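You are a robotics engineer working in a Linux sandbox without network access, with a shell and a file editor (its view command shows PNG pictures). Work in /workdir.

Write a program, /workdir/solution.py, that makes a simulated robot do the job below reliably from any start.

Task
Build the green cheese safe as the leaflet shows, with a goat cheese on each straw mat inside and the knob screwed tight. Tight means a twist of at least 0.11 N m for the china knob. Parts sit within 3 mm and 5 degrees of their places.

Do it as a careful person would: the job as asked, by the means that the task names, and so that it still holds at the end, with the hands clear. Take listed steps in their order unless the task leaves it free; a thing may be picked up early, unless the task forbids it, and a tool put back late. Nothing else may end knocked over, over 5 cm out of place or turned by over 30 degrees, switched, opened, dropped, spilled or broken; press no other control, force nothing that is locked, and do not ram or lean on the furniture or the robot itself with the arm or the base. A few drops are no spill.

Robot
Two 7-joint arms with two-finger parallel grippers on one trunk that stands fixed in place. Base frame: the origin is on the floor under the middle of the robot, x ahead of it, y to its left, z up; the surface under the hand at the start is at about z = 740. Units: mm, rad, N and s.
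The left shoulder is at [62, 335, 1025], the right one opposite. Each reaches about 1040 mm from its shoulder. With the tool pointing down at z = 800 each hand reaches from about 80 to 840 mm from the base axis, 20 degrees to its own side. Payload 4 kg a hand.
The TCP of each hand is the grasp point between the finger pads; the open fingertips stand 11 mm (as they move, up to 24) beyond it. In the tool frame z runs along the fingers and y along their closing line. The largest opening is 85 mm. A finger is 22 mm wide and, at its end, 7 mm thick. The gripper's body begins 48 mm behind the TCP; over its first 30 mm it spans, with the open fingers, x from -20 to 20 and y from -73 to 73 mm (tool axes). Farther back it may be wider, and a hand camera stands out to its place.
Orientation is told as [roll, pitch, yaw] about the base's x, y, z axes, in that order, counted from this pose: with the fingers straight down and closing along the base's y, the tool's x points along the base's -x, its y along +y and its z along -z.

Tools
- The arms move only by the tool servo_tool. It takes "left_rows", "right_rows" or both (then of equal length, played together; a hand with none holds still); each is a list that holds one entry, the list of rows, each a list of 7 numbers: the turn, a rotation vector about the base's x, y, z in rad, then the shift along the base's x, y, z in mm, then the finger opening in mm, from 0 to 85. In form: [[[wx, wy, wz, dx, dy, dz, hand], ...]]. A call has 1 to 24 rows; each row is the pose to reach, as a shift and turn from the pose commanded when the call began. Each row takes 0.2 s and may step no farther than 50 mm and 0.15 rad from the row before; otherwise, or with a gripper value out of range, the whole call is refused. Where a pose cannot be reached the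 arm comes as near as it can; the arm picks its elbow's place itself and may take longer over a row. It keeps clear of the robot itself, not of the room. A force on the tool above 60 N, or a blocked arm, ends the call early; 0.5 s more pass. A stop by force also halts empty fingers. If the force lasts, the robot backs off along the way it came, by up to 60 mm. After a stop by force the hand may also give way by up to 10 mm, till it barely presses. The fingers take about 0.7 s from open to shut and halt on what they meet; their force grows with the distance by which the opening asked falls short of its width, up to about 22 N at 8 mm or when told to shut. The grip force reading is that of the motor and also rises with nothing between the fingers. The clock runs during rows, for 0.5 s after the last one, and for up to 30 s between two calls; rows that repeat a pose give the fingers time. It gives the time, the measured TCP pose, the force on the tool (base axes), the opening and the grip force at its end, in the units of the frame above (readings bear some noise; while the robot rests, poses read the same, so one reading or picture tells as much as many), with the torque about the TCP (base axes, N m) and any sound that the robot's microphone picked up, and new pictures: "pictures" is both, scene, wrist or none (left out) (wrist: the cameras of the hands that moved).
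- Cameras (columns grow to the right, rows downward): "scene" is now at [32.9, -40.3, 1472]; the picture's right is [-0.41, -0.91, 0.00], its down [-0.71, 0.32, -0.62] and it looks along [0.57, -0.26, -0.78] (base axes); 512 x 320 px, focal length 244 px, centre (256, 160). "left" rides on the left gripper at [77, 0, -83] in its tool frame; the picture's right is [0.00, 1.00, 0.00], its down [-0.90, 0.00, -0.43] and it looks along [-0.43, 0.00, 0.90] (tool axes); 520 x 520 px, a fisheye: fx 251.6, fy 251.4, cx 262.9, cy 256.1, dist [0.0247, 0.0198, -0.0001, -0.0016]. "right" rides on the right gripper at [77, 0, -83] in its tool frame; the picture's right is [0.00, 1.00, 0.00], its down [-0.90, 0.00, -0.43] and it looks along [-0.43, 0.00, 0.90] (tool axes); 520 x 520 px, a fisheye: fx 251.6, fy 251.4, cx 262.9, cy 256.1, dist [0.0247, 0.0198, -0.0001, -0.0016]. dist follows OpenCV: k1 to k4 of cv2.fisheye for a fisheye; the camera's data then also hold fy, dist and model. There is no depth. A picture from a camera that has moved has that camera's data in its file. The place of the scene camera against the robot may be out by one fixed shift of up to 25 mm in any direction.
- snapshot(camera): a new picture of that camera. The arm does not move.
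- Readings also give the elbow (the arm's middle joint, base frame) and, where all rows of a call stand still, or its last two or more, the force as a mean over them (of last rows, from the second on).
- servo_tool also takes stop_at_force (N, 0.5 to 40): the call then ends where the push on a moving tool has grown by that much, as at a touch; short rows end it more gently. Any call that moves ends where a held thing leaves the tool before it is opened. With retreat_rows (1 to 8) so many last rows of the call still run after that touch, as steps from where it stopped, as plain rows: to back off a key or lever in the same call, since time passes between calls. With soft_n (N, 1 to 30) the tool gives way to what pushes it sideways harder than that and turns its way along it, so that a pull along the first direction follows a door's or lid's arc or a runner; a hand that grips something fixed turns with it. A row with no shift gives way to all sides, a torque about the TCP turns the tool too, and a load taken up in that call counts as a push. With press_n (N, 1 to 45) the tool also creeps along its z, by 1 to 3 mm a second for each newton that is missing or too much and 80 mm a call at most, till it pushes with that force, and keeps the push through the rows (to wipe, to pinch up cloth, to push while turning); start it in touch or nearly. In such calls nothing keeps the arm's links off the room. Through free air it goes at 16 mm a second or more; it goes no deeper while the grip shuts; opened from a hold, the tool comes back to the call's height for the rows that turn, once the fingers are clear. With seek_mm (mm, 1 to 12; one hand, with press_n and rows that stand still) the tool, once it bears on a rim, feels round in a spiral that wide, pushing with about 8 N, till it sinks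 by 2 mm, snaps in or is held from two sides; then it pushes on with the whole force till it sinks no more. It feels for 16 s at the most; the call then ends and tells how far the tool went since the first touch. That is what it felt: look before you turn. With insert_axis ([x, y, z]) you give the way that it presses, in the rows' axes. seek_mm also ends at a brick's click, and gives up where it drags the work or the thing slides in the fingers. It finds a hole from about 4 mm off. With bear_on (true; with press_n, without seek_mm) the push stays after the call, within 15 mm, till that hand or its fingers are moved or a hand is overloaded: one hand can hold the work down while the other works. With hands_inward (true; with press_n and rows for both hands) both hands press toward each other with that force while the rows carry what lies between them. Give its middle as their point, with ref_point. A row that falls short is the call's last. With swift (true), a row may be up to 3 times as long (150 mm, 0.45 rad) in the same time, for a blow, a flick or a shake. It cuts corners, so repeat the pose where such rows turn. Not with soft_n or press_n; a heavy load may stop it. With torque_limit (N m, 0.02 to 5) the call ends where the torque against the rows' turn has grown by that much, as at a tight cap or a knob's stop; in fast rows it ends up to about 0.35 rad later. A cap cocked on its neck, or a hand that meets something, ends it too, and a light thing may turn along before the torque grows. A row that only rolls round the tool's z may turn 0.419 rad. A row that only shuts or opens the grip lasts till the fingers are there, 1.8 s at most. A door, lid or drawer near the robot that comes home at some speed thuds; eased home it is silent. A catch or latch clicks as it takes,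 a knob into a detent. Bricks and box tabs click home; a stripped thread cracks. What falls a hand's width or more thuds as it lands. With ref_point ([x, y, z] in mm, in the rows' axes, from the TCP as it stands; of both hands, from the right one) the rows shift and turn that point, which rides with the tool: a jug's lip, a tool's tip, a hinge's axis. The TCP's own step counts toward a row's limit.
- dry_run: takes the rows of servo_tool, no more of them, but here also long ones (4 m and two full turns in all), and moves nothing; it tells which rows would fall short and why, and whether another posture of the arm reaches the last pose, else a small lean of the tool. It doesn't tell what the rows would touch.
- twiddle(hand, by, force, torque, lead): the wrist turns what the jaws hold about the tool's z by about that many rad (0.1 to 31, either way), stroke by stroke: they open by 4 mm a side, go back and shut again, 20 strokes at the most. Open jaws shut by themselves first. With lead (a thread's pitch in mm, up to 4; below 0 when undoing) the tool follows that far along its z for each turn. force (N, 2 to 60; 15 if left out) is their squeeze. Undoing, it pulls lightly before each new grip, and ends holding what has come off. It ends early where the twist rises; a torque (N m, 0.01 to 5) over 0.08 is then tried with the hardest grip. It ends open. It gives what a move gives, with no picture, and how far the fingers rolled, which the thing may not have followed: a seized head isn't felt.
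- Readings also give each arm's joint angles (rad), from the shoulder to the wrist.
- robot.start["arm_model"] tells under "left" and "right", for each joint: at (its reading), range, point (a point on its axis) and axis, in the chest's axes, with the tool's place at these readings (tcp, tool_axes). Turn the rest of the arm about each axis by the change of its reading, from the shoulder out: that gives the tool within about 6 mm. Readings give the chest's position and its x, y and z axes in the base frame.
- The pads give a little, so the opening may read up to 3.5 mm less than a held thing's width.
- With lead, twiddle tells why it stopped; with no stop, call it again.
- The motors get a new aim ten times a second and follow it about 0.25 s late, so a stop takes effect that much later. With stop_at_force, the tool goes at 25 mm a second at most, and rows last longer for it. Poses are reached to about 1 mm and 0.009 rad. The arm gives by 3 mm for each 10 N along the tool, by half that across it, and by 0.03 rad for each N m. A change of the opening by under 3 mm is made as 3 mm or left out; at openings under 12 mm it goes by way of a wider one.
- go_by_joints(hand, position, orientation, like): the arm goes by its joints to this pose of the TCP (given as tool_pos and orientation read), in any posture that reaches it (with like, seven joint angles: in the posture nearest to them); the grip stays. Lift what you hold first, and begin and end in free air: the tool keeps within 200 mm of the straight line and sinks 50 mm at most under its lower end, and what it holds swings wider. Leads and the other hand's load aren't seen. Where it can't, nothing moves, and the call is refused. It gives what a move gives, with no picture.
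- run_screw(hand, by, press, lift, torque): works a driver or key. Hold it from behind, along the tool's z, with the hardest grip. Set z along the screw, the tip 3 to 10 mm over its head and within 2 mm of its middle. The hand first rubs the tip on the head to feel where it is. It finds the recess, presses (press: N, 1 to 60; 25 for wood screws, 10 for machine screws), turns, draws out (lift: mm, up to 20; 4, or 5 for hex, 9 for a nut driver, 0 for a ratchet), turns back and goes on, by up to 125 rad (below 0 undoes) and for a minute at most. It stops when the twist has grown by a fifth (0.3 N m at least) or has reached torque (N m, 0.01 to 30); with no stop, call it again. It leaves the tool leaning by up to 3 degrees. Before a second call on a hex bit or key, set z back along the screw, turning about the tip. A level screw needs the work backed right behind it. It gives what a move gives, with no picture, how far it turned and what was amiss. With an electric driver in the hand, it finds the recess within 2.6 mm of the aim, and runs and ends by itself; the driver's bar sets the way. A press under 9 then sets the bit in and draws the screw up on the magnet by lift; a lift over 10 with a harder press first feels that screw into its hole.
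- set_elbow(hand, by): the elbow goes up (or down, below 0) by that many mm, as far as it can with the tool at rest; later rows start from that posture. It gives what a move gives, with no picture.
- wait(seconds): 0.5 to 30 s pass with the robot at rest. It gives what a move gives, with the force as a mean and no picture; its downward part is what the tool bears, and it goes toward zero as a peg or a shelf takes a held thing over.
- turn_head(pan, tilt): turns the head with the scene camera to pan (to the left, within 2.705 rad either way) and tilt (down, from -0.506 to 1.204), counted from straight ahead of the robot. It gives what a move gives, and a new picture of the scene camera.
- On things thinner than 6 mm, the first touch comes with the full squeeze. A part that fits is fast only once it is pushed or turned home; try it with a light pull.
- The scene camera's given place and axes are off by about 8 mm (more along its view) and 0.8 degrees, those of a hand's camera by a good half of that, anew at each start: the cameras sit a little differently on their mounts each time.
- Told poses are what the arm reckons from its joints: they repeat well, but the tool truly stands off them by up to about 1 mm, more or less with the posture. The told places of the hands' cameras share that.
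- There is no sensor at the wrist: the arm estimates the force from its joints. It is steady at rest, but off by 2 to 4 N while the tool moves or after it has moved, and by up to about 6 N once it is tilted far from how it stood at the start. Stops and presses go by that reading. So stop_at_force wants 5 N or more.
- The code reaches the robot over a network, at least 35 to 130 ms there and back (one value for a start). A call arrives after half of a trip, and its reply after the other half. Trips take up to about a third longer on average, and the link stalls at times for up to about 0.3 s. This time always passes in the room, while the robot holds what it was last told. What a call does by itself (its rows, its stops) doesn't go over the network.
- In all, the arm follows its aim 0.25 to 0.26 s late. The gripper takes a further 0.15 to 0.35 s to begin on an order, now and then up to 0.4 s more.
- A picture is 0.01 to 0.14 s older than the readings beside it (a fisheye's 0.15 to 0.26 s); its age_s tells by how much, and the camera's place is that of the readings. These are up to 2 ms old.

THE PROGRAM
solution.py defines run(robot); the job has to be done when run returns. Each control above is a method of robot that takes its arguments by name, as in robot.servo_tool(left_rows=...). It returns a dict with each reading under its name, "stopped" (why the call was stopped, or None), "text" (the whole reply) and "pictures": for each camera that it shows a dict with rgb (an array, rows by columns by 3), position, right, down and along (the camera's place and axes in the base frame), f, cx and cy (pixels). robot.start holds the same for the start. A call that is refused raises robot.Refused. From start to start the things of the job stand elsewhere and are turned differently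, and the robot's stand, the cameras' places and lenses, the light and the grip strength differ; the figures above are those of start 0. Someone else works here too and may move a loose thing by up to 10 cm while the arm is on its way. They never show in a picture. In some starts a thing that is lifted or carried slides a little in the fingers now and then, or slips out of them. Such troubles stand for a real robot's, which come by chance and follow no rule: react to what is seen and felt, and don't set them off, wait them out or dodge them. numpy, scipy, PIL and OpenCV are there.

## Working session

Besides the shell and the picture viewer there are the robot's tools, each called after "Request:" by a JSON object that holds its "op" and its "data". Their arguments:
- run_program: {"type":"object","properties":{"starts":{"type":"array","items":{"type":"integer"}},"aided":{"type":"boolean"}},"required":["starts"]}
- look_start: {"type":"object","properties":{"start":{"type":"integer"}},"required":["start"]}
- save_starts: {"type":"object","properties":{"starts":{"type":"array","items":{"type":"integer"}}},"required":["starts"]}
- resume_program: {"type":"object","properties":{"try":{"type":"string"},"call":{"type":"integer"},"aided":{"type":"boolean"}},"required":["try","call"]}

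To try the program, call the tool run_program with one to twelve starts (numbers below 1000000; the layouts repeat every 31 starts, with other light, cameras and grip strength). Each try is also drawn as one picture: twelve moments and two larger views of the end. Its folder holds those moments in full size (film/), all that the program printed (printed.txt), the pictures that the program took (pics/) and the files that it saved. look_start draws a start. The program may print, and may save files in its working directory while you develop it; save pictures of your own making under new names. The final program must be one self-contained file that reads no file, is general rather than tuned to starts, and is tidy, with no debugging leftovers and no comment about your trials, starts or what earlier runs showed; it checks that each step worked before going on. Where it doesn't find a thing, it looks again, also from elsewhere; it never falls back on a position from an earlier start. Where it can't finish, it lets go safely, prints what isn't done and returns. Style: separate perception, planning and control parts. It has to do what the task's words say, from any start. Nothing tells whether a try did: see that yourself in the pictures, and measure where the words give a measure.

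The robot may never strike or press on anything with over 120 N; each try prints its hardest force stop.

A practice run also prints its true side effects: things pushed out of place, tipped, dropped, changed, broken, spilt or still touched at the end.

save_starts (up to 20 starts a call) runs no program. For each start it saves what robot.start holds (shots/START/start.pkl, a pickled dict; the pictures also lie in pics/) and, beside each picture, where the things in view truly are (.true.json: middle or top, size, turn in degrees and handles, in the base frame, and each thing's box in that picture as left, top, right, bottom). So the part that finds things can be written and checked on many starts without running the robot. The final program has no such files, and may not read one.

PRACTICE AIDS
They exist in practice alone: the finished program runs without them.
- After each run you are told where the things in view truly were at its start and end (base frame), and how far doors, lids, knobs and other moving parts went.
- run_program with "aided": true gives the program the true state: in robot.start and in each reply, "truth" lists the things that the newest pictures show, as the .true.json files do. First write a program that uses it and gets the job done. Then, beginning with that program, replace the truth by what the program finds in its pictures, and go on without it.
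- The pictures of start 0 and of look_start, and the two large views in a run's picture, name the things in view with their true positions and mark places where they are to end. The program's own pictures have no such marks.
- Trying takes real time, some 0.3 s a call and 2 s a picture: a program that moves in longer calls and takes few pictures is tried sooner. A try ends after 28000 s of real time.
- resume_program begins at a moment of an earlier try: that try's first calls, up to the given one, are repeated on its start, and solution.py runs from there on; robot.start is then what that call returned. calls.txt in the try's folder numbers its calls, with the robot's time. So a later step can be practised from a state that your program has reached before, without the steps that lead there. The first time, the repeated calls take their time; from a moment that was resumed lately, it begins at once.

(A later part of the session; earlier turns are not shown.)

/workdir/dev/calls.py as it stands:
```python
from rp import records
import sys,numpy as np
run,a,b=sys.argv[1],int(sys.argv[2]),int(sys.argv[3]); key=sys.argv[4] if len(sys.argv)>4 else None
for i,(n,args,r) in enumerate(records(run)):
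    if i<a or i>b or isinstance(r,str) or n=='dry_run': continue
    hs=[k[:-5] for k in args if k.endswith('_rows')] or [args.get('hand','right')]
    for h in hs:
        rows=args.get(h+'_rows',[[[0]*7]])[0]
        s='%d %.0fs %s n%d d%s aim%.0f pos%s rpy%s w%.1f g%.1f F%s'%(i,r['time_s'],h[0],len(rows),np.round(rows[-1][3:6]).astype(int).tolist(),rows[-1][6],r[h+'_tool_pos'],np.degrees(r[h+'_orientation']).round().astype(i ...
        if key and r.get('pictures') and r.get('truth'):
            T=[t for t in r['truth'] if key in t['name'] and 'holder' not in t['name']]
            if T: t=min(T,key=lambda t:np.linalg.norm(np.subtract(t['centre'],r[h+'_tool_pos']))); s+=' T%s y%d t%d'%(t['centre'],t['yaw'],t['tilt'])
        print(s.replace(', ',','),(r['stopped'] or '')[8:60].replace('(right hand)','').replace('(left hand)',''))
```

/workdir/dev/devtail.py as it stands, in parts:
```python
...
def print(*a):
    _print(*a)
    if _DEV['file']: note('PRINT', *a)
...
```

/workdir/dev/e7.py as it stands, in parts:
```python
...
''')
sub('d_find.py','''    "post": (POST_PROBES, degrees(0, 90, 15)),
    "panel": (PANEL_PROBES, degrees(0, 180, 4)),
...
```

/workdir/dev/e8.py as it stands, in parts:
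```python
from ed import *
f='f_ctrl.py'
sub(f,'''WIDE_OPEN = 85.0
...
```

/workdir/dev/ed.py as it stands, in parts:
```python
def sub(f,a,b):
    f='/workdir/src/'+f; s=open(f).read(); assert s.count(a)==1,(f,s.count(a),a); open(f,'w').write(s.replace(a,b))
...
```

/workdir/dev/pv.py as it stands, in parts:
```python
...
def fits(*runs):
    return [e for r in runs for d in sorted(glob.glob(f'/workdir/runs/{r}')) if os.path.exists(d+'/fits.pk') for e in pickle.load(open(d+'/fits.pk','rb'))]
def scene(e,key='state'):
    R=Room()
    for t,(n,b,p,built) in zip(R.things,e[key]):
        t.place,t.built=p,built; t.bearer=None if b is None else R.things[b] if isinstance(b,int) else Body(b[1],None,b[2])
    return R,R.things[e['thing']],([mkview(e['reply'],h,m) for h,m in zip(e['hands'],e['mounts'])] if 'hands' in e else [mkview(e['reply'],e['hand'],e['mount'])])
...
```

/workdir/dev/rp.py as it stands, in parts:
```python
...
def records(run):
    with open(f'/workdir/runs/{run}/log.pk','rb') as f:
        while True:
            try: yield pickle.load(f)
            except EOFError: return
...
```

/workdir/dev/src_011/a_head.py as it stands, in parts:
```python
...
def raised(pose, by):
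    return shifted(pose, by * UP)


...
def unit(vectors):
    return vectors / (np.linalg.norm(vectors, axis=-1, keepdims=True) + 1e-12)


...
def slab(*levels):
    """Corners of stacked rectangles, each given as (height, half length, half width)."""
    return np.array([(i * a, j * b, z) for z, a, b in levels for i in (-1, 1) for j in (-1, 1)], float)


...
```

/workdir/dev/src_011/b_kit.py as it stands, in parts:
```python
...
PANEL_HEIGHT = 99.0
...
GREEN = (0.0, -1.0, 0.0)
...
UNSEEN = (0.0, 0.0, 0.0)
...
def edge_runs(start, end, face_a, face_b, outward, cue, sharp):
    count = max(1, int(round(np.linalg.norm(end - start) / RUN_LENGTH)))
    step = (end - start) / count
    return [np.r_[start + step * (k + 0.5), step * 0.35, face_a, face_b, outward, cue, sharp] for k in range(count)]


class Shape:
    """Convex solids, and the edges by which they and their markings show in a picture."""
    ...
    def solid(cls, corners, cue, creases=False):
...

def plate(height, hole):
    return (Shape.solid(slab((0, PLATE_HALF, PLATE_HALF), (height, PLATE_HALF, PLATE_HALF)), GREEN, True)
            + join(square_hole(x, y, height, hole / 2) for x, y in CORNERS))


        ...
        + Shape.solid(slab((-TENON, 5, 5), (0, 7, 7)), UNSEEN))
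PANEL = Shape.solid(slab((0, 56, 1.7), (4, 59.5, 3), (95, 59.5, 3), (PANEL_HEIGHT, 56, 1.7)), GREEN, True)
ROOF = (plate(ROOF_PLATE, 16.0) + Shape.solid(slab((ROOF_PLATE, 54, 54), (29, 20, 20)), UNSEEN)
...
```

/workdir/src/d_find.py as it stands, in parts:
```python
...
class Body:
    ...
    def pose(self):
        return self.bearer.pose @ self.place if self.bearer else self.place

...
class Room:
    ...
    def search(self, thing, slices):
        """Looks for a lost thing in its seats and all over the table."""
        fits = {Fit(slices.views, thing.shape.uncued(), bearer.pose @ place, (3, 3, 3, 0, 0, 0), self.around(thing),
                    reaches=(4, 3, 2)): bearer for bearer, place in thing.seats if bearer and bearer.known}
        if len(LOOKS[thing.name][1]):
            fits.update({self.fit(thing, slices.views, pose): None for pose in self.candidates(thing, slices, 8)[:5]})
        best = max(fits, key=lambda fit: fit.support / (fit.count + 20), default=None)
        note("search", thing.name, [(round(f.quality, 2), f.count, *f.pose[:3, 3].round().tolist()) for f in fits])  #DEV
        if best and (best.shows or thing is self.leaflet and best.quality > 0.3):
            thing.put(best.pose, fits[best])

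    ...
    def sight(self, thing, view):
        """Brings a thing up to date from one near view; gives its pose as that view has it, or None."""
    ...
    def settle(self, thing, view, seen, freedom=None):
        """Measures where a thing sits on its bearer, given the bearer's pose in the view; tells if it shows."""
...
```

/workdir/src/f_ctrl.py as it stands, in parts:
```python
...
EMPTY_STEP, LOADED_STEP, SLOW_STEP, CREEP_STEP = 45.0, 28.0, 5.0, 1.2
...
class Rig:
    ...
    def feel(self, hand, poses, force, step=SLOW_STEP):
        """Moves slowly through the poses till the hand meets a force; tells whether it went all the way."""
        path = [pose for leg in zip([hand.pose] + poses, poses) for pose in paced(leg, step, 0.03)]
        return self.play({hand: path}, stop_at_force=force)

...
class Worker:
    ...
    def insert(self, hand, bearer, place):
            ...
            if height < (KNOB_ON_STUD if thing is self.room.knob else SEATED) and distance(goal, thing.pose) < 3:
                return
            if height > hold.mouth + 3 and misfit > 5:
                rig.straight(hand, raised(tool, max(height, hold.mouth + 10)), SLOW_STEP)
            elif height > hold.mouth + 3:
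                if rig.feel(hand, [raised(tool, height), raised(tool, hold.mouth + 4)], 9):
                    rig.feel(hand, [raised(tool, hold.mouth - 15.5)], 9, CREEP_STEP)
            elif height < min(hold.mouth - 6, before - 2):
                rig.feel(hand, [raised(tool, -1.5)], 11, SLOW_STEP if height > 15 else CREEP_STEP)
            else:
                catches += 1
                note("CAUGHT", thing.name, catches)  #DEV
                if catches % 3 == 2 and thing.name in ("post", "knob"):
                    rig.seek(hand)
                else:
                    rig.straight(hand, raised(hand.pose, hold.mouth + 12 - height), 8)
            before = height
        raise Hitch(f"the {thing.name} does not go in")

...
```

View /workdir/v/a.png

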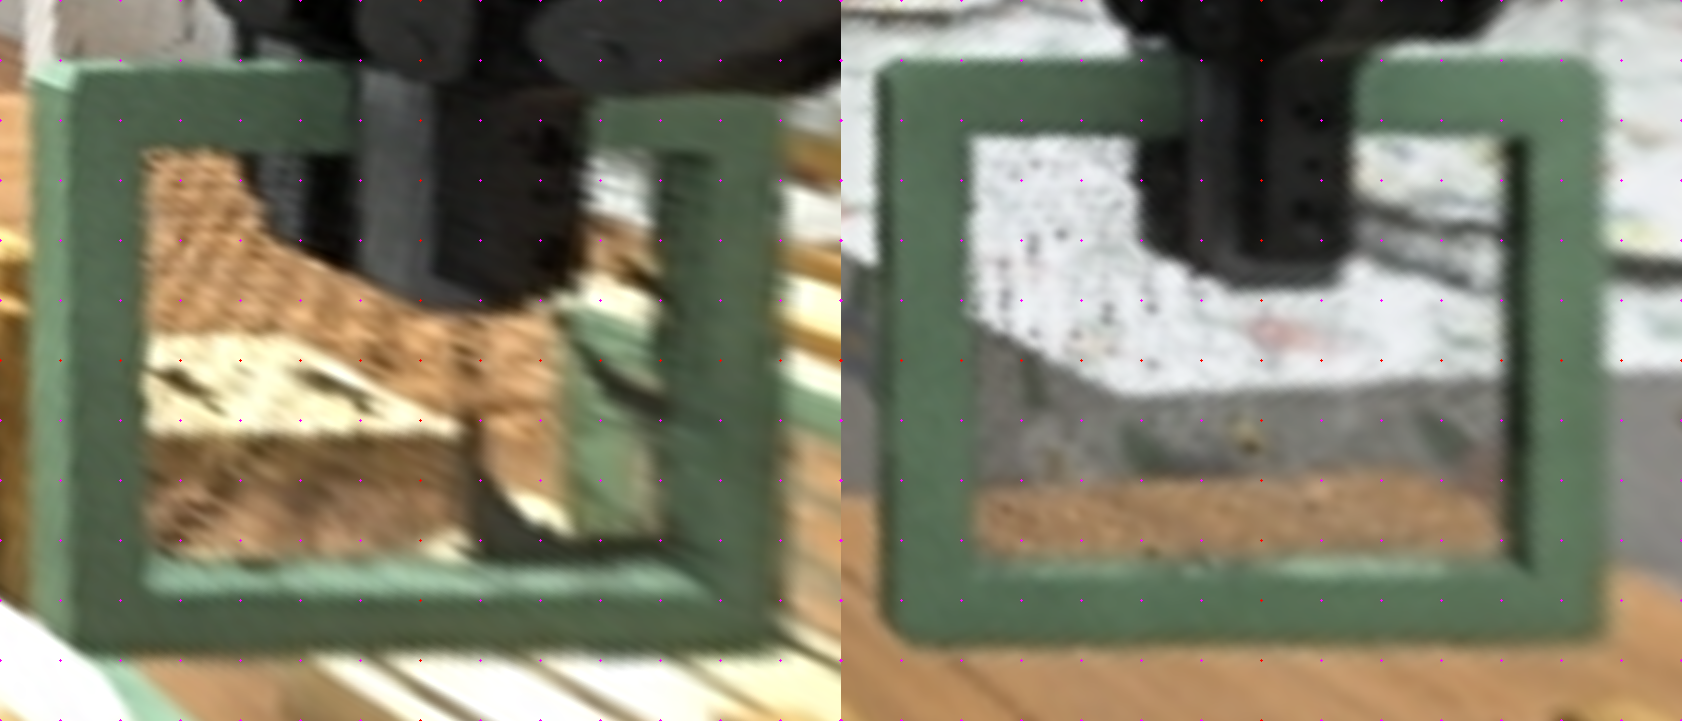

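```bash
cd /workdir/dev; python3 calls.py 014_start64 21 24 cheese | cut -c1-210; python3 calls.py 014_start64 145 149 panel| cut -c1-210;  python3 calls.py 014_start95 228 233 panel| cut -c1-210; grep -E "^(22[0-9]|23[0-3]) .*(insert|CAUGHT)" ../runs/014_start95/notes.txt | cut -c1-150; python3 - <<'EOF'
from rp import records
for run,ns in (('014_start64',(23,24,148,149)),):
    for i,(n,a,r) in enumerate(records(run)):
        if i in ns and not isinstance(r,str): print(i,[l[:200] for l in r['text'].split('\n') if not l.startswith(('left','right','chest','head','truth','time'))], [k for k in r if not k.startswith(('left','right'))])
EOF
python3 t25.py '014*' | awk '{ if ($0 !~ /before \[ *-?[0-9]\.[0-9 ]+ +-?[0-9]\.[0-9 ]+ +[0-9]\./) print }' | grep -v "panel q.*/[12][0-9] .*/[12][0-9] fl" | cut -c1-170 | head -30
```

```text
21 56s l n6 d[0,0,0] aim48 pos[876.9,238.4,767.8] rpy[0,-24,0] w49.7 g2.0 F[-0.3,-2.0,1.1] 
22 57s l n4 d[0,0,22] aim48 pos[876.6,238.1,789.6] rpy[0,-24,0] w49.7 g2.5 F[0.6,-2.4,-1.4] 
23 59s l n21 d[-255,-317,28] aim48 pos[818.9,167.7,800.0] rpy[0,-24,-3] w48.0 g0.1 F[-0.1,-1.6,0.5] T[857.0,198.0,756.0] y123 t0 in row 5 : the held thing left the tool; 
24 60s l n1 d[0,0,0] aim61 pos[818.9,167.7,800.5] rpy[0,-24,-3] w60.8 g0.0 F[0.3,-3.1,-0.1] 
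145 307s r n12 d[0,0,-49] aim20 pos[604.7,-322.0,831.8] rpy[0,0,-10] w20.0 g0.1 F[0.2,1.9,-1.2] 
146 308s r n1 d[0,0,0] aim0 pos[604.6,-322.0,831.8] rpy[0,0,-10] w6.0 g22.0 F[0.1,1.9,-1.2] 
147 310s r n4 d[0,0,22] aim0 pos[604.4,-321.8,854.8] rpy[0,0,-10] w6.0 g22.0 F[-1.7,0.9,-1.7] 
148 311s r n10 d[26,147,127] aim0 pos[617.3,-251.5,953.2] rpy[0,0,2] w0.0 g18.6 F[-0.1,1.3,-1.0] in row 6 : the held thing left the tool;
149 312s r n1 d[0,0,0] aim20 pos[617.0,-251.6,953.1] rpy[0,0,2] w20.0 g0.1 F[-0.8,1.0,-0.6] 
228 510s r n9 d[-30,-190,-20] aim20 pos[596.9,-363.3,881.0] rpy[0,0,-10] w20.1 g0.0 F[-0.1,-0.5,1.2] T[596.0,-363.0,794.0] y-10 t0 
229 513s r n12 d[-1,0,-50] aim20 pos[596.4,-362.8,831.2] rpy[0,0,-10] w20.1 g0.1 F[-0.1,0.1,2.7] 
230 514s r n1 d[0,0,0] aim0 pos[596.4,-362.9,831.4] rpy[0,0,-10] w6.1 g27.3 F[-0.1,0.0,2.9] 
231 516s r n4 d[0,0,22] aim0 pos[597.0,-363.5,853.7] rpy[0,0,-10] w6.1 g27.6 F[-2.0,-0.4,1.0] 
232 519s r n14 d[-50,239,128] aim0 pos[547.1,-124.0,983.2] rpy[0,0,-76] w0.0 g23.0 F[-1.4,0.1,4.5] in row 14 : the held thing left the tool
233 521s r n1 d[0,0,0] aim20 pos[547.1,-124.1,983.1] rpy[0,0,-76] w20.1 g0.1 F[-1.0,-0.6,1.8] 
221 497s insert panel [-1.18 1.21 85.8] [-0.001 0.015 0.002] [-0.90 -1.30 1.60]
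223 503s insert panel [0.91 -0.40 -0.19] [-0.002 -0.008 0.000] [-0.60 -1.00 6.50]
23 ['stopped in row 5 (left hand): the held thing left the tool; the commanded pose is now the measured one'] ['stopped', 'text', 'time_s', 'chest position', 'chest axes', 'head pan, tilt', 'stopped in row 5 (left hand)', 'truth', 'pictures']
24 [] ['stopped', 'text', 'time_s', 'chest position', 'chest axes', 'head pan, tilt', 'truth', 'pictures']
148 ['stopped in row 6 (right hand): the held thing left the tool; the commanded pose is now the measured one'] ['stopped', 'text', 'time_s', 'chest position', 'chest axes', 'head pan, tilt', 'stopped in row 6 (right hand)', 'truth', 'pictures']
149 [] ['stopped', 'text', 'time_s', 'chest position', 'chest axes', 'head pan, tilt', 'truth', 'pictures']
start101 #202 panel q0.80/14 0.34/3 fl  before [ 1.3  0.3 -0.3] rel [-0.1 -0.3 -0.3] tilt 0.1/0 panel
start101 #214 panel q0.76/14 0.50/4 fl  before [ 1.3  1.2 -0.5] rel [-0.1  0.3 -0.5] tilt 0.1/0 panel
start101 #215 panel q0.80/14 0.51/4 fl  before [ 1.3  1.1 -0.5] rel [-0.1  0.2 -0.5] tilt 0.1/0 panel
start101 #230 panel q0.95/12 0.54/2 fl  before [ 0.9  1.  -0.3] rel [-0.5  0.1 -0.3] tilt 0.2/0 panel
start101 #231 panel q0.94/12 0.52/2 fl  before [ 0.8  0.7 -0.3] rel [-0.6 -0.2 -0.3] tilt 0.2/1 panel
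start101 #286 panel q0.81/34 0.93/44 fl 0.85/210 0.80/206 before [ 0.7  4.1 10.2] rel [-0.4  0.4  0.4] tilt 0.3/0 
start70 #107 panel q0.90/39 0.87/50 fl 0.89/276 0.83/304 before [ 1.2  2.9 10.2] rel [0.1 0.8 0.7] tilt 0.5/1 
start95 #157 panel q0.93/47 0.90/47 fl 0.80/257 0.81/244 before [-0.6 -0.7 11.6] rel [-0.4  0.4  0.3] tilt 0.2/0 
start95 #192 panel q0.96/48 0.90/47 fl 0.82/258 0.81/240 before [-0.4 -0.9 14.6] rel [-0.5  0.7  0.6] tilt 0.4/1 
379 mean [0.19 0.62 2.38 0.83 0.9  0.31] sd [0.98 1.42 3.4  0.12 0.09 0.03]
```

```bash
cd /workdir/dev; python3 - <<'EOF'
from ed import *
sub('b_kit.py','''def plate(height, hole):''','''def window_frame(outer, half, low, high, depth):
    """A flat solid in the x-z plane with an oblong window through it."""
    rim, runs, bars = np.array([(-half, 0, low), (half, 0, low), (half, 0, high), (-half, 0, high)]), [], []
    for start, end in zip(rim, np.roll(rim, -1, axis=0)):
        inward, faces = np.cross(unit(end - start), (0, 1, 0)), np.array([(0, -1, 0), (0, 1, 0)])
        for face in faces:
            runs += edge_runs(start + depth * face, end + depth * face, face, inward, unit(face + inward), GREEN, True)
        beyond = outer[(outer - start) @ inward < 0]
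        bars += Shape.solid(np.vstack([beyond, start + depth * faces, end + depth * faces]), UNSEEN).solids
    return Shape(np.vstack([Shape.solid(outer, GREEN, True).runs, runs]), bars)


def plate(height, hole):''')
sub('b_kit.py','PANEL = Shape.solid(slab((0, 56, 1.7), (4, 59.5, 3), (95, 59.5, 3), (PANEL_HEIGHT, 56, 1.7)), GREEN, True)','PANEL = window_frame(slab((0, 56, 1.7), (4, 59.5, 3), (95, 59.5, 3), (PANEL_HEIGHT, 56, 1.7)), 47.5, 12, 87, 3)')
sub('d_find.py','''        if best and (best.shows or thing is self.leaflet and best.quality > 0.3):''','''        if best and best.support > 25 and (best.shows or thing is self.leaflet and best.quality > 0.3):''')
sub('f_ctrl.py','''                rig.feel(hand, [raised(tool, -1.5)], 11, SLOW_STEP if height > 15 else CREEP_STEP)
''','''                rig.feel(hand, [raised(tool, -1.5)], 11, SLOW_STEP if height > 15 else CREEP_STEP)
                if thing.name == "panel" and thing.pose[2, 3] - goal[2, 3] < hold.mouth / 4:
                    return
''')
EOF
cat > t26.py <<'EOF'
from pv import *
import pv
from t25 import err
print([(s[0].shape, s[1].min(0),s[1].max(0)) for s in PANEL.solids])
for e in fits('014*'):
    if e['kind']=='settle' and e['name']=='panel' or e['kind']=='sight' and e['name'] in('rack','panel'):
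        R,t,V=scene(e); N={}; pv.note=lambda k,*a:N.setdefault(k,[]).append(a)
        if e['kind']=='sight':
            R.sight(t,V[0]); a=N['sight'][0]; print('S%s%.2f/%d'%(a[0][0],a[1],a[2]),end=' ')
        else:
            ok=R.settle(t,V[0],*e['args']); a=N['settle'][0]; print('%s%.2f/%d z%.1f'%(t.bearer.name[0],a[1],a[2],a[3][2]),end=' | ')
EOF
python3 t26.py; echo; N=panel python3 t25.py '014_start67' 014_start70 | cut -c1-150 | tail -22
```

```text
[((10, 4), array([-59.5,  -3. ,   0. ]), array([59.5,  3. , 12. ])), ((12, 4), array([47.5, -3. ,  0. ]), array([59.5,  3. , 99. ])), ((10, 4), array([-59.5,  -3. ,  87. ]), array([59.5,  3. , 99. ])), ((12, 4), array([-59.5,  -3. ,   0. ]), array([-47.5,   3. ,  99. ]))]
Sr0.84/307 r0.87/60 z0.4 | f0.74/58 z-0.2 | Sr0.81/257 r0.84/62 z0.6 | f0.89/44 z-0.2 | f0.67/36 z-0.1 | Sr0.81/178 r0.92/60 z0.5 | f0.80/60 z-0.4 | Sr0.85/145 r0.89/61 z0.3 | Sr0.99/80 Sr0.83/318 r0.88/66 z0.5 | f0.69/59 z-0.7 | Sr0.89/250 r0.90/63 z0.7 | f0.77/54 z-0.3 | Sr0.90/192 r0.92/63 z0.5 | Sr0.83/143 r0.91/60 z0.6 | f0.75/60 z-0.6 | Sr0.79/317 r0.89/69 z0.6 | f0.81/69 z-0.4 | Sr0.80/258 r0.86/69 z0.8 | f0.78/71 z0.0 | Sr0.75/185 r0.76/69 z0.7 | Sr0.72/143 Sr0.78/302 r0.70/66 z0.5 | f0.75/59 z-0.4 | Sr0.79/251 r0.90/61 z0.6 | f0.88/42 z-0.1 | Sr0.83/194 r0.77/69 z0.8 | f0.80/60 z-0.4 | Sr0.84/154 r0.77/69 z0.6 | Sr0.92/83 Sr0.79/298 r0.81/66 z0.6 | f0.81/69 z-0.0 | Sr0.81/255 r0.80/66 z0.6 | f0.89/54 z0.2 | f0.68/48 z-0.2 | Sr0.82/193 r0.74/66 z0.2 | f0.74/60 z-0.6 | Sr0.87/153 r0.74/66 z0.8 | Sr0.95/77 Sr0.81/298 r0.88/60 z0.4 | f0.73/57 z-0.2 | Sr0.86/237 r0.86/61 z0.6 | f0.67/75 z0.9 | Sr0.85/194 r0.84/60 z0.3 | f0.80/60 z-0.4 | Sr0.86/143 r0.90/60 z0.0 | 
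start70 #216 panel q0.88/51 0.93/82 fl 0.77/289 0.82/271 before [ 1.3 -0.9  7.9] rel [0.5 1.2 1.1] tilt 0.4/1 
start70 #221 panel q0.77/20 0.70/36 fl 0.87/202 0.80/216 before [ 0.3 -1.  -0.2] rel [ 0.9 -1.8 -1.8] tilt 2.0/1 
start70 #223 panel q0.85/22 0.78/35 fl 0.85/205 0.80/218 before [1.2 0.7 7. ] rel [ 1.   0.2 -1. ] tilt 0.1/0 
start70 #225 panel q0.87/51 0.94/80 fl 0.79/286 0.82/256 before [ 2.  -1.4  8.4] rel [1.2 0.1 0.7] tilt 0.4/0 
start70 #232 panel q0.85/22 0.83/33 fl 0.86/206 0.78/217 before [ 0.9 -2.5  7.1] rel [ 0.7 -1.9 -2.2] tilt 0.7/0 
start70 #234 panel q0.86/51 0.93/81 fl 0.80/286 0.81/256 before [ 1.4 -2.4  7.8] rel [0.5 1.  0.3] tilt 0.2/0 
start70 #241 panel q0.86/19 0.80/39 fl 0.85/204 0.79/217 before [ 1.3 -2.1  6.4] rel [ 1.  -2.8 -1.9] tilt 1.1/0 
start70 #251 panel q0.89/51 0.91/83 fl 0.79/279 0.82/272 before [ 0.9 -1.4  7.5] rel [0.5 0.5 0.6] tilt 0.6/1 
start70 #258 panel q0.79/20 0.80/36 fl 0.84/193 0.80/216 before [ 1.4 -1.2  6.8] rel [ 1.3 -3.2 -1.9] tilt 0.3/1 
start70 #260 panel q0.86/50 0.94/81 fl 0.78/276 0.82/258 before [ 1.3 -1.4  7.2] rel [0.4 0.3 0.5] tilt 0.5/1 
start70 #265 panel q0.80/19 0.85/46 fl 0.83/194 0.79/215 before [ 0.5 -1.5 -0.3] rel [ 1.2 -3.  -2. ] tilt 0.1/0 
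start70 #267 panel q0.89/18 0.70/45 fl 0.85/193 0.78/214 before [ 1.4 -1.1  7.4] rel [ 1.7 -3.1  7.2] tilt 0.5/0 
start70 #269 panel q0.86/52 0.93/81 fl 0.77/277 0.81/257 before [1.7 0.3 6.5] rel [1.2 0.7 0. ] tilt 0.2/0 
start70 #276 panel q0.82/18 0.85/36 fl 0.83/187 0.80/214 before [ 1.5 -1.3  6.8] rel [ 0.7 -1.2 -1.8] tilt 0.3/0 
start70 #286 panel q0.87/52 0.90/81 fl 0.79/281 0.80/269 before [ 1.3 -0.2  7.5] rel [0.9 1.1 0.2] tilt 0.4/1 
start70 #291 panel q0.69/17 0.87/33 fl 0.84/192 0.79/216 before [ 0.4 -1.2 -0.2] rel [ 0.7 -1.7 -1.9] tilt 0.8/1 
start70 #293 panel q0.80/17 0.88/48 fl 0.82/191 0.79/216 before [ 2.  -1.6  6.8] rel [ 1.1 -1.9 -1.8] tilt 0.7/0 
start70 #295 panel q0.85/51 0.94/80 fl 0.77/277 0.82/256 before [ 1.2 -3.4  8.3] rel [0.4 0.5 0.7] tilt 0.3/0 
start70 #302 panel q0.79/16 0.87/45 fl 0.82/189 0.80/214 before [ 1.1 -0.   7.4] rel [ 0.4 -4.7 -1.5] tilt 0.6/0 
start70 #304 panel q0.86/51 0.94/79 fl 0.77/267 0.82/255 before [ 1.8 -0.9  7.9] rel [0.8 0.9 0.7] tilt 0.4/1 
start70 #311 panel q0.70/16 0.85/25 fl 0.82/189 0.79/216 before [1.  0.9 7.9] rel [ 0.  -1.1 -1.2] tilt 0.9/0 
148 mean [0.9  0.48 0.48 0.85 0.84 0.42] sd [0.97 2.43 3.01 0.13 0.1  0.03]
```

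```bash
cd /workdir; wc -l src/*.py; cat src/a_head.py src/b_kit.py
```

```text
  119 src/a_head.py
  137 src/b_kit.py
  293 src/c_view.py
  342 src/d_find.py
  301 src/e_plan.py
  414 src/f_ctrl.py
  146 src/g_job.py
 1752 total
"""Builds the cheese safe: cheeses on the mats, posts, panels, roof, knob screwed tight.

Parts of this file: geometry, the kit, perception, planning, control, the job.
Units are mm, rad and N; poses are 4x4 matrices in the robot's base frame.
"""
import functools
import itertools
from collections import namedtuple

import cv2
import numpy as np
from scipy.spatial import ConvexHull
from scipy.spatial.transform import Rotation, Slerp


# =====================================================================================
# Geometry
# =====================================================================================

UP = np.array([0.0, 0.0, 1.0])
QUARTER = np.pi / 2
TOOL_DOWN = np.diag([-1.0, 1.0, -1.0])


def frame(place=(0, 0, 0), turn=None):
    pose = np.eye(4)
    pose[:3, 3] = place
    if turn is not None:
        pose[:3, :3] = turn
    return pose


def spin(vector):
    return Rotation.from_rotvec(np.asarray(vector, float)).as_matrix()


def flat(x, y, z=0.0, yaw=0.0):
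    """A level pose."""
    return frame((x, y, z), spin(yaw * UP))


def turned(yaw):
    return flat(0, 0, 0, yaw)


def twist(six):
    """The pose given by a shift and a rotation vector."""
    return frame(six[:3], spin(six[3:]))


def inverse(pose):
    return frame(-pose[:3, :3].T @ pose[:3, 3], pose[:3, :3].T)


def carry(pose, points):
    return np.asarray(points, float) @ pose[:3, :3].T + pose[:3, 3]


def shifted(pose, by):
    return frame(pose[:3, 3] + by, pose[:3, :3])


def raised(pose, by):
    return shifted(pose, by * UP)


def levelled(pose, z):
    return flat(*pose[:2, 3], z, yaw_of(pose))


def tool_pose(x, y, z, yaw=0.0, lean=0.0):
    """A tool that points down, but for a lean about the fingers' closing line."""
    return frame((x, y, z), spin(yaw * UP) @ spin((0, -lean, 0)) @ TOOL_DOWN)


def wrap(angle, period=2 * np.pi):
    return (angle + period / 2) % period - period / 2


def yaw_of(pose):
    return float(np.arctan2(pose[1, 0], pose[0, 0]))


def tilt_of(pose):
    return float(np.arccos(np.clip(pose[2, 2], -1, 1)))


def turn_between(start, end):
    return Rotation.from_matrix(end[:3, :3] @ start[:3, :3].T).as_rotvec()


def distance(one, other):
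    """The distance of two poses as seen from above."""
    return float(np.linalg.norm(one[:2, 3] - other[:2, 3]))


def unit(vectors):
    return vectors / (np.linalg.norm(vectors, axis=-1, keepdims=True) + 1e-12)


def degrees(start, end, step):
    return np.radians(np.arange(start, end, step))


def slab(*levels):
    """Corners of stacked rectangles, each given as (height, half length, half width)."""
    return np.array([(i * a, j * b, z) for z, a, b in levels for i in (-1, 1) for j in (-1, 1)], float)


def ring(radius, z, sides=24):
    angles = np.arange(sides) * 2 * np.pi / sides
    return np.column_stack([radius * np.cos(angles), radius * np.sin(angles), np.full(sides, float(z))])


def lathe(*levels):
    """Corners of a round body, given as (height, radius) pairs."""
    return np.vstack([ring(radius, z) for z, radius in levels])


# =====================================================================================
# The kit: sizes and outlines of its parts
# =====================================================================================

TABLE = 740.0
FLOOR_HEIGHT = 28.0
PLATE_HALF = 88.0
POST_OFFSET = 68.0
POST_BODY = 100.0
TENON = 14.0
PANEL_HEIGHT = 99.0
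HOLDER_HEIGHT, RACK_SEAT = 20.0, 5.0
ROOF_PLATE, BOSS_TOP, STUD_TOP = 12.0, 45.0, 57.0
CORNERS = [(i * POST_OFFSET, j * POST_OFFSET) for i, j in ((-1, -1), (1, -1), (1, 1), (-1, 1))]

# How lightness, green against red, and blue against green rise on leaving a part's outline.
GREEN = (0.0, -1.0, 0.0)
WOOD = (0.0, 0.0, 1.0)
WHITE = (0.0, -0.3, -1.0)
PALE = (-0.4, -1.0, 0.0)
DARK = (0.5, 0.0, 0.0)
UNSEEN = (0.0, 0.0, 0.0)

# An edge is cut into runs: middle, half span, the two faces' normals, outward side, cue, sharpness.
MIDDLE, SPAN, FACE_A, FACE_B, OUTWARD, CUE = (slice(k, k + 3) for k in range(0, 18, 3))
SHARP = 18
RUN_LENGTH = 7.0


def edge_runs(start, end, face_a, face_b, outward, cue, sharp):
    count = max(1, int(round(np.linalg.norm(end - start) / RUN_LENGTH)))
    step = (end - start) / count
    return [np.r_[start + step * (k + 0.5), step * 0.35, face_a, face_b, outward, cue, sharp] for k in range(count)]


class Shape:
    """Convex solids, and the edges by which they and their markings show in a picture."""

    def __init__(self, runs=(), solids=()):
        self.runs = np.array(runs, float).reshape(-1, SHARP + 1)
        self.solids = list(solids)

    @classmethod
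    def solid(cls, corners, cue, creases=False):
        hull = ConvexHull(corners)
        planes, runs = hull.equations, []
        for one, others in enumerate(hull.neighbors):
            for other in others:
                a, b = planes[one, :3], planes[other, :3]
                if other > one and a @ b < 0.9999 and any(cue):
                    ends = hull.points[np.intersect1d(hull.simplices[one], hull.simplices[other])]
                    runs += edge_runs(*ends, a, b, unit(a + b), cue, creases and a @ b < 0.8)
        return cls(runs, [(np.unique(planes.round(5) + 0.0, axis=0), hull.points[hull.vertices])])

    @classmethod
    def marking(cls, outline, cue):
        """A level figure whose corners run anticlockwise."""
        runs = []
        for start, end in zip(outline, np.roll(outline, -1, axis=0)):
            runs += edge_runs(start, end, UP, -UP, unit(np.cross(end - start, UP)), cue, False)
        return cls(runs)

    def __add__(self, other):
        return Shape(np.vstack([self.runs, other.runs]), self.solids + other.solids)

    def at(self, pose):
        turn, runs = pose[:3, :3], self.runs.copy()
        runs[:, MIDDLE] = carry(pose, runs[:, MIDDLE])
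        for part in (SPAN, FACE_A, FACE_B, OUTWARD):
            runs[:, part] = runs[:, part] @ turn.T
        return Shape(runs, [(planes @ inverse(pose), carry(pose, corners)) for planes, corners in self.solids])

    def uncued(self):
        """The same shape, to be known by any contrast along its edges."""
        runs = self.runs.copy()
        runs[:, CUE] = 0
        return Shape(runs, self.solids)

    def unseen(self):
        """The same bodies as a mere hindrance to the view."""
        return Shape((), self.solids)


def square_hole(x, y, z, half):
    return Shape.marking(np.array([(x + i * half, y + j * half, z)
                                   for i, j in ((-1, -1), (1, -1), (1, 1), (-1, 1))]), DARK)


def join(shapes):
    return sum(shapes, Shape())


def window_frame(outer, half, low, high, depth):
    """A flat solid in the x-z plane with an oblong window through it."""
    rim, runs, bars = np.array([(-half, 0, low), (half, 0, low), (half, 0, high), (-half, 0, high)]), [], []
    for start, end in zip(rim, np.roll(rim, -1, axis=0)):
        inward, faces = np.cross(unit(end - start), (0, 1, 0)), np.array([(0, -1, 0), (0, 1, 0)])
        for face in faces:
            runs += edge_runs(start + depth * face, end + depth * face, face, inward, unit(face + inward), GREEN, True)
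        beyond = outer[(outer - start) @ inward < 0]
        bars += Shape.solid(np.vstack([beyond, start + depth * faces, end + depth * faces]), UNSEEN).solids
    return Shape(np.vstack([Shape.solid(outer, GREEN, True).runs, runs]), bars)


def plate(height, hole):
    return (Shape.solid(slab((0, PLATE_HALF, PLATE_HALF), (height, PLATE_HALF, PLATE_HALF)), GREEN, True)
            + join(square_hole(x, y, height, hole / 2) for x, y in CORNERS))


# Each thing has its origin in the middle of the face on which it rests. A post's is in its lower
# shoulder, and its grooves face +x and +y. The leaflet's is in its front foot, and it leans toward +x.
FLOOR = plate(FLOOR_HEIGHT, 14.6)
CHEESE = Shape.solid(lathe((0, 20.5), (5, 25), (27, 25), (32, 20.5)), WHITE)
POST = (Shape.solid(slab((0, 13, 13), (POST_BODY, 13, 13)), WOOD, True)
        + Shape.solid(slab((POST_BODY, 7, 7), (POST_BODY + 10, 7, 7), (POST_BODY + TENON, 5, 5)), WOOD)
        + Shape.solid(slab((-TENON, 5, 5), (0, 7, 7)), UNSEEN))
PANEL = window_frame(slab((0, 56, 1.7), (4, 59.5, 3), (95, 59.5, 3), (PANEL_HEIGHT, 56, 1.7)), 47.5, 12, 87, 3)
ROOF = (plate(ROOF_PLATE, 16.0) + Shape.solid(slab((ROOF_PLATE, 54, 54), (29, 20, 20)), UNSEEN)
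        + Shape.solid(lathe((29, 17), (BOSS_TOP, 17)), WOOD)
        + Shape.solid(lathe((BOSS_TOP, 3), (STUD_TOP, 3)), UNSEEN))
KNOB = (Shape.solid(lathe((15, 15), (18, 16.5), (28, 16.5), (34, 11.3)), WHITE)
        + Shape.solid(lathe((0, 11.5), (15, 11.5)), UNSEEN))
HOLDER = Shape.solid(slab((0, 26, 108), (HOLDER_HEIGHT, 26, 108)), PALE, True)
RACK = Shape.solid(slab((0, 72, 80), (24, 72, 80)), PALE, True)
LEAFLET = Shape.solid(slab((0, 96, 210), (265, 2, 210)) + (96, 0, 0), WHITE)

POST_SLOTS = [flat(0, y, HOLDER_HEIGHT) for y in (-87, -29, 29, 87)]
PANEL_SLOTS = [flat(0, y, RACK_SEAT) for y in (-63, -21, 21, 63)]

# The parts' places on the floor, and the knob's on the roof.
MAT_PLACES = [flat(22 * side, 22 * side, FLOOR_HEIGHT) for side in (-1, 1)]
POST_PLACES = [turned(k * QUARTER) @ flat(-POST_OFFSET, -POST_OFFSET, FLOOR_HEIGHT) for k in range(4)]
PANEL_PLACES = [turned(k * QUARTER) @ flat(0, -POST_OFFSET, FLOOR_HEIGHT) for k in range(4)]
ROOF_PLACE = flat(0, 0, FLOOR_HEIGHT + POST_BODY)
KNOB_PLACE = flat(0, 0, BOSS_TOP)
```

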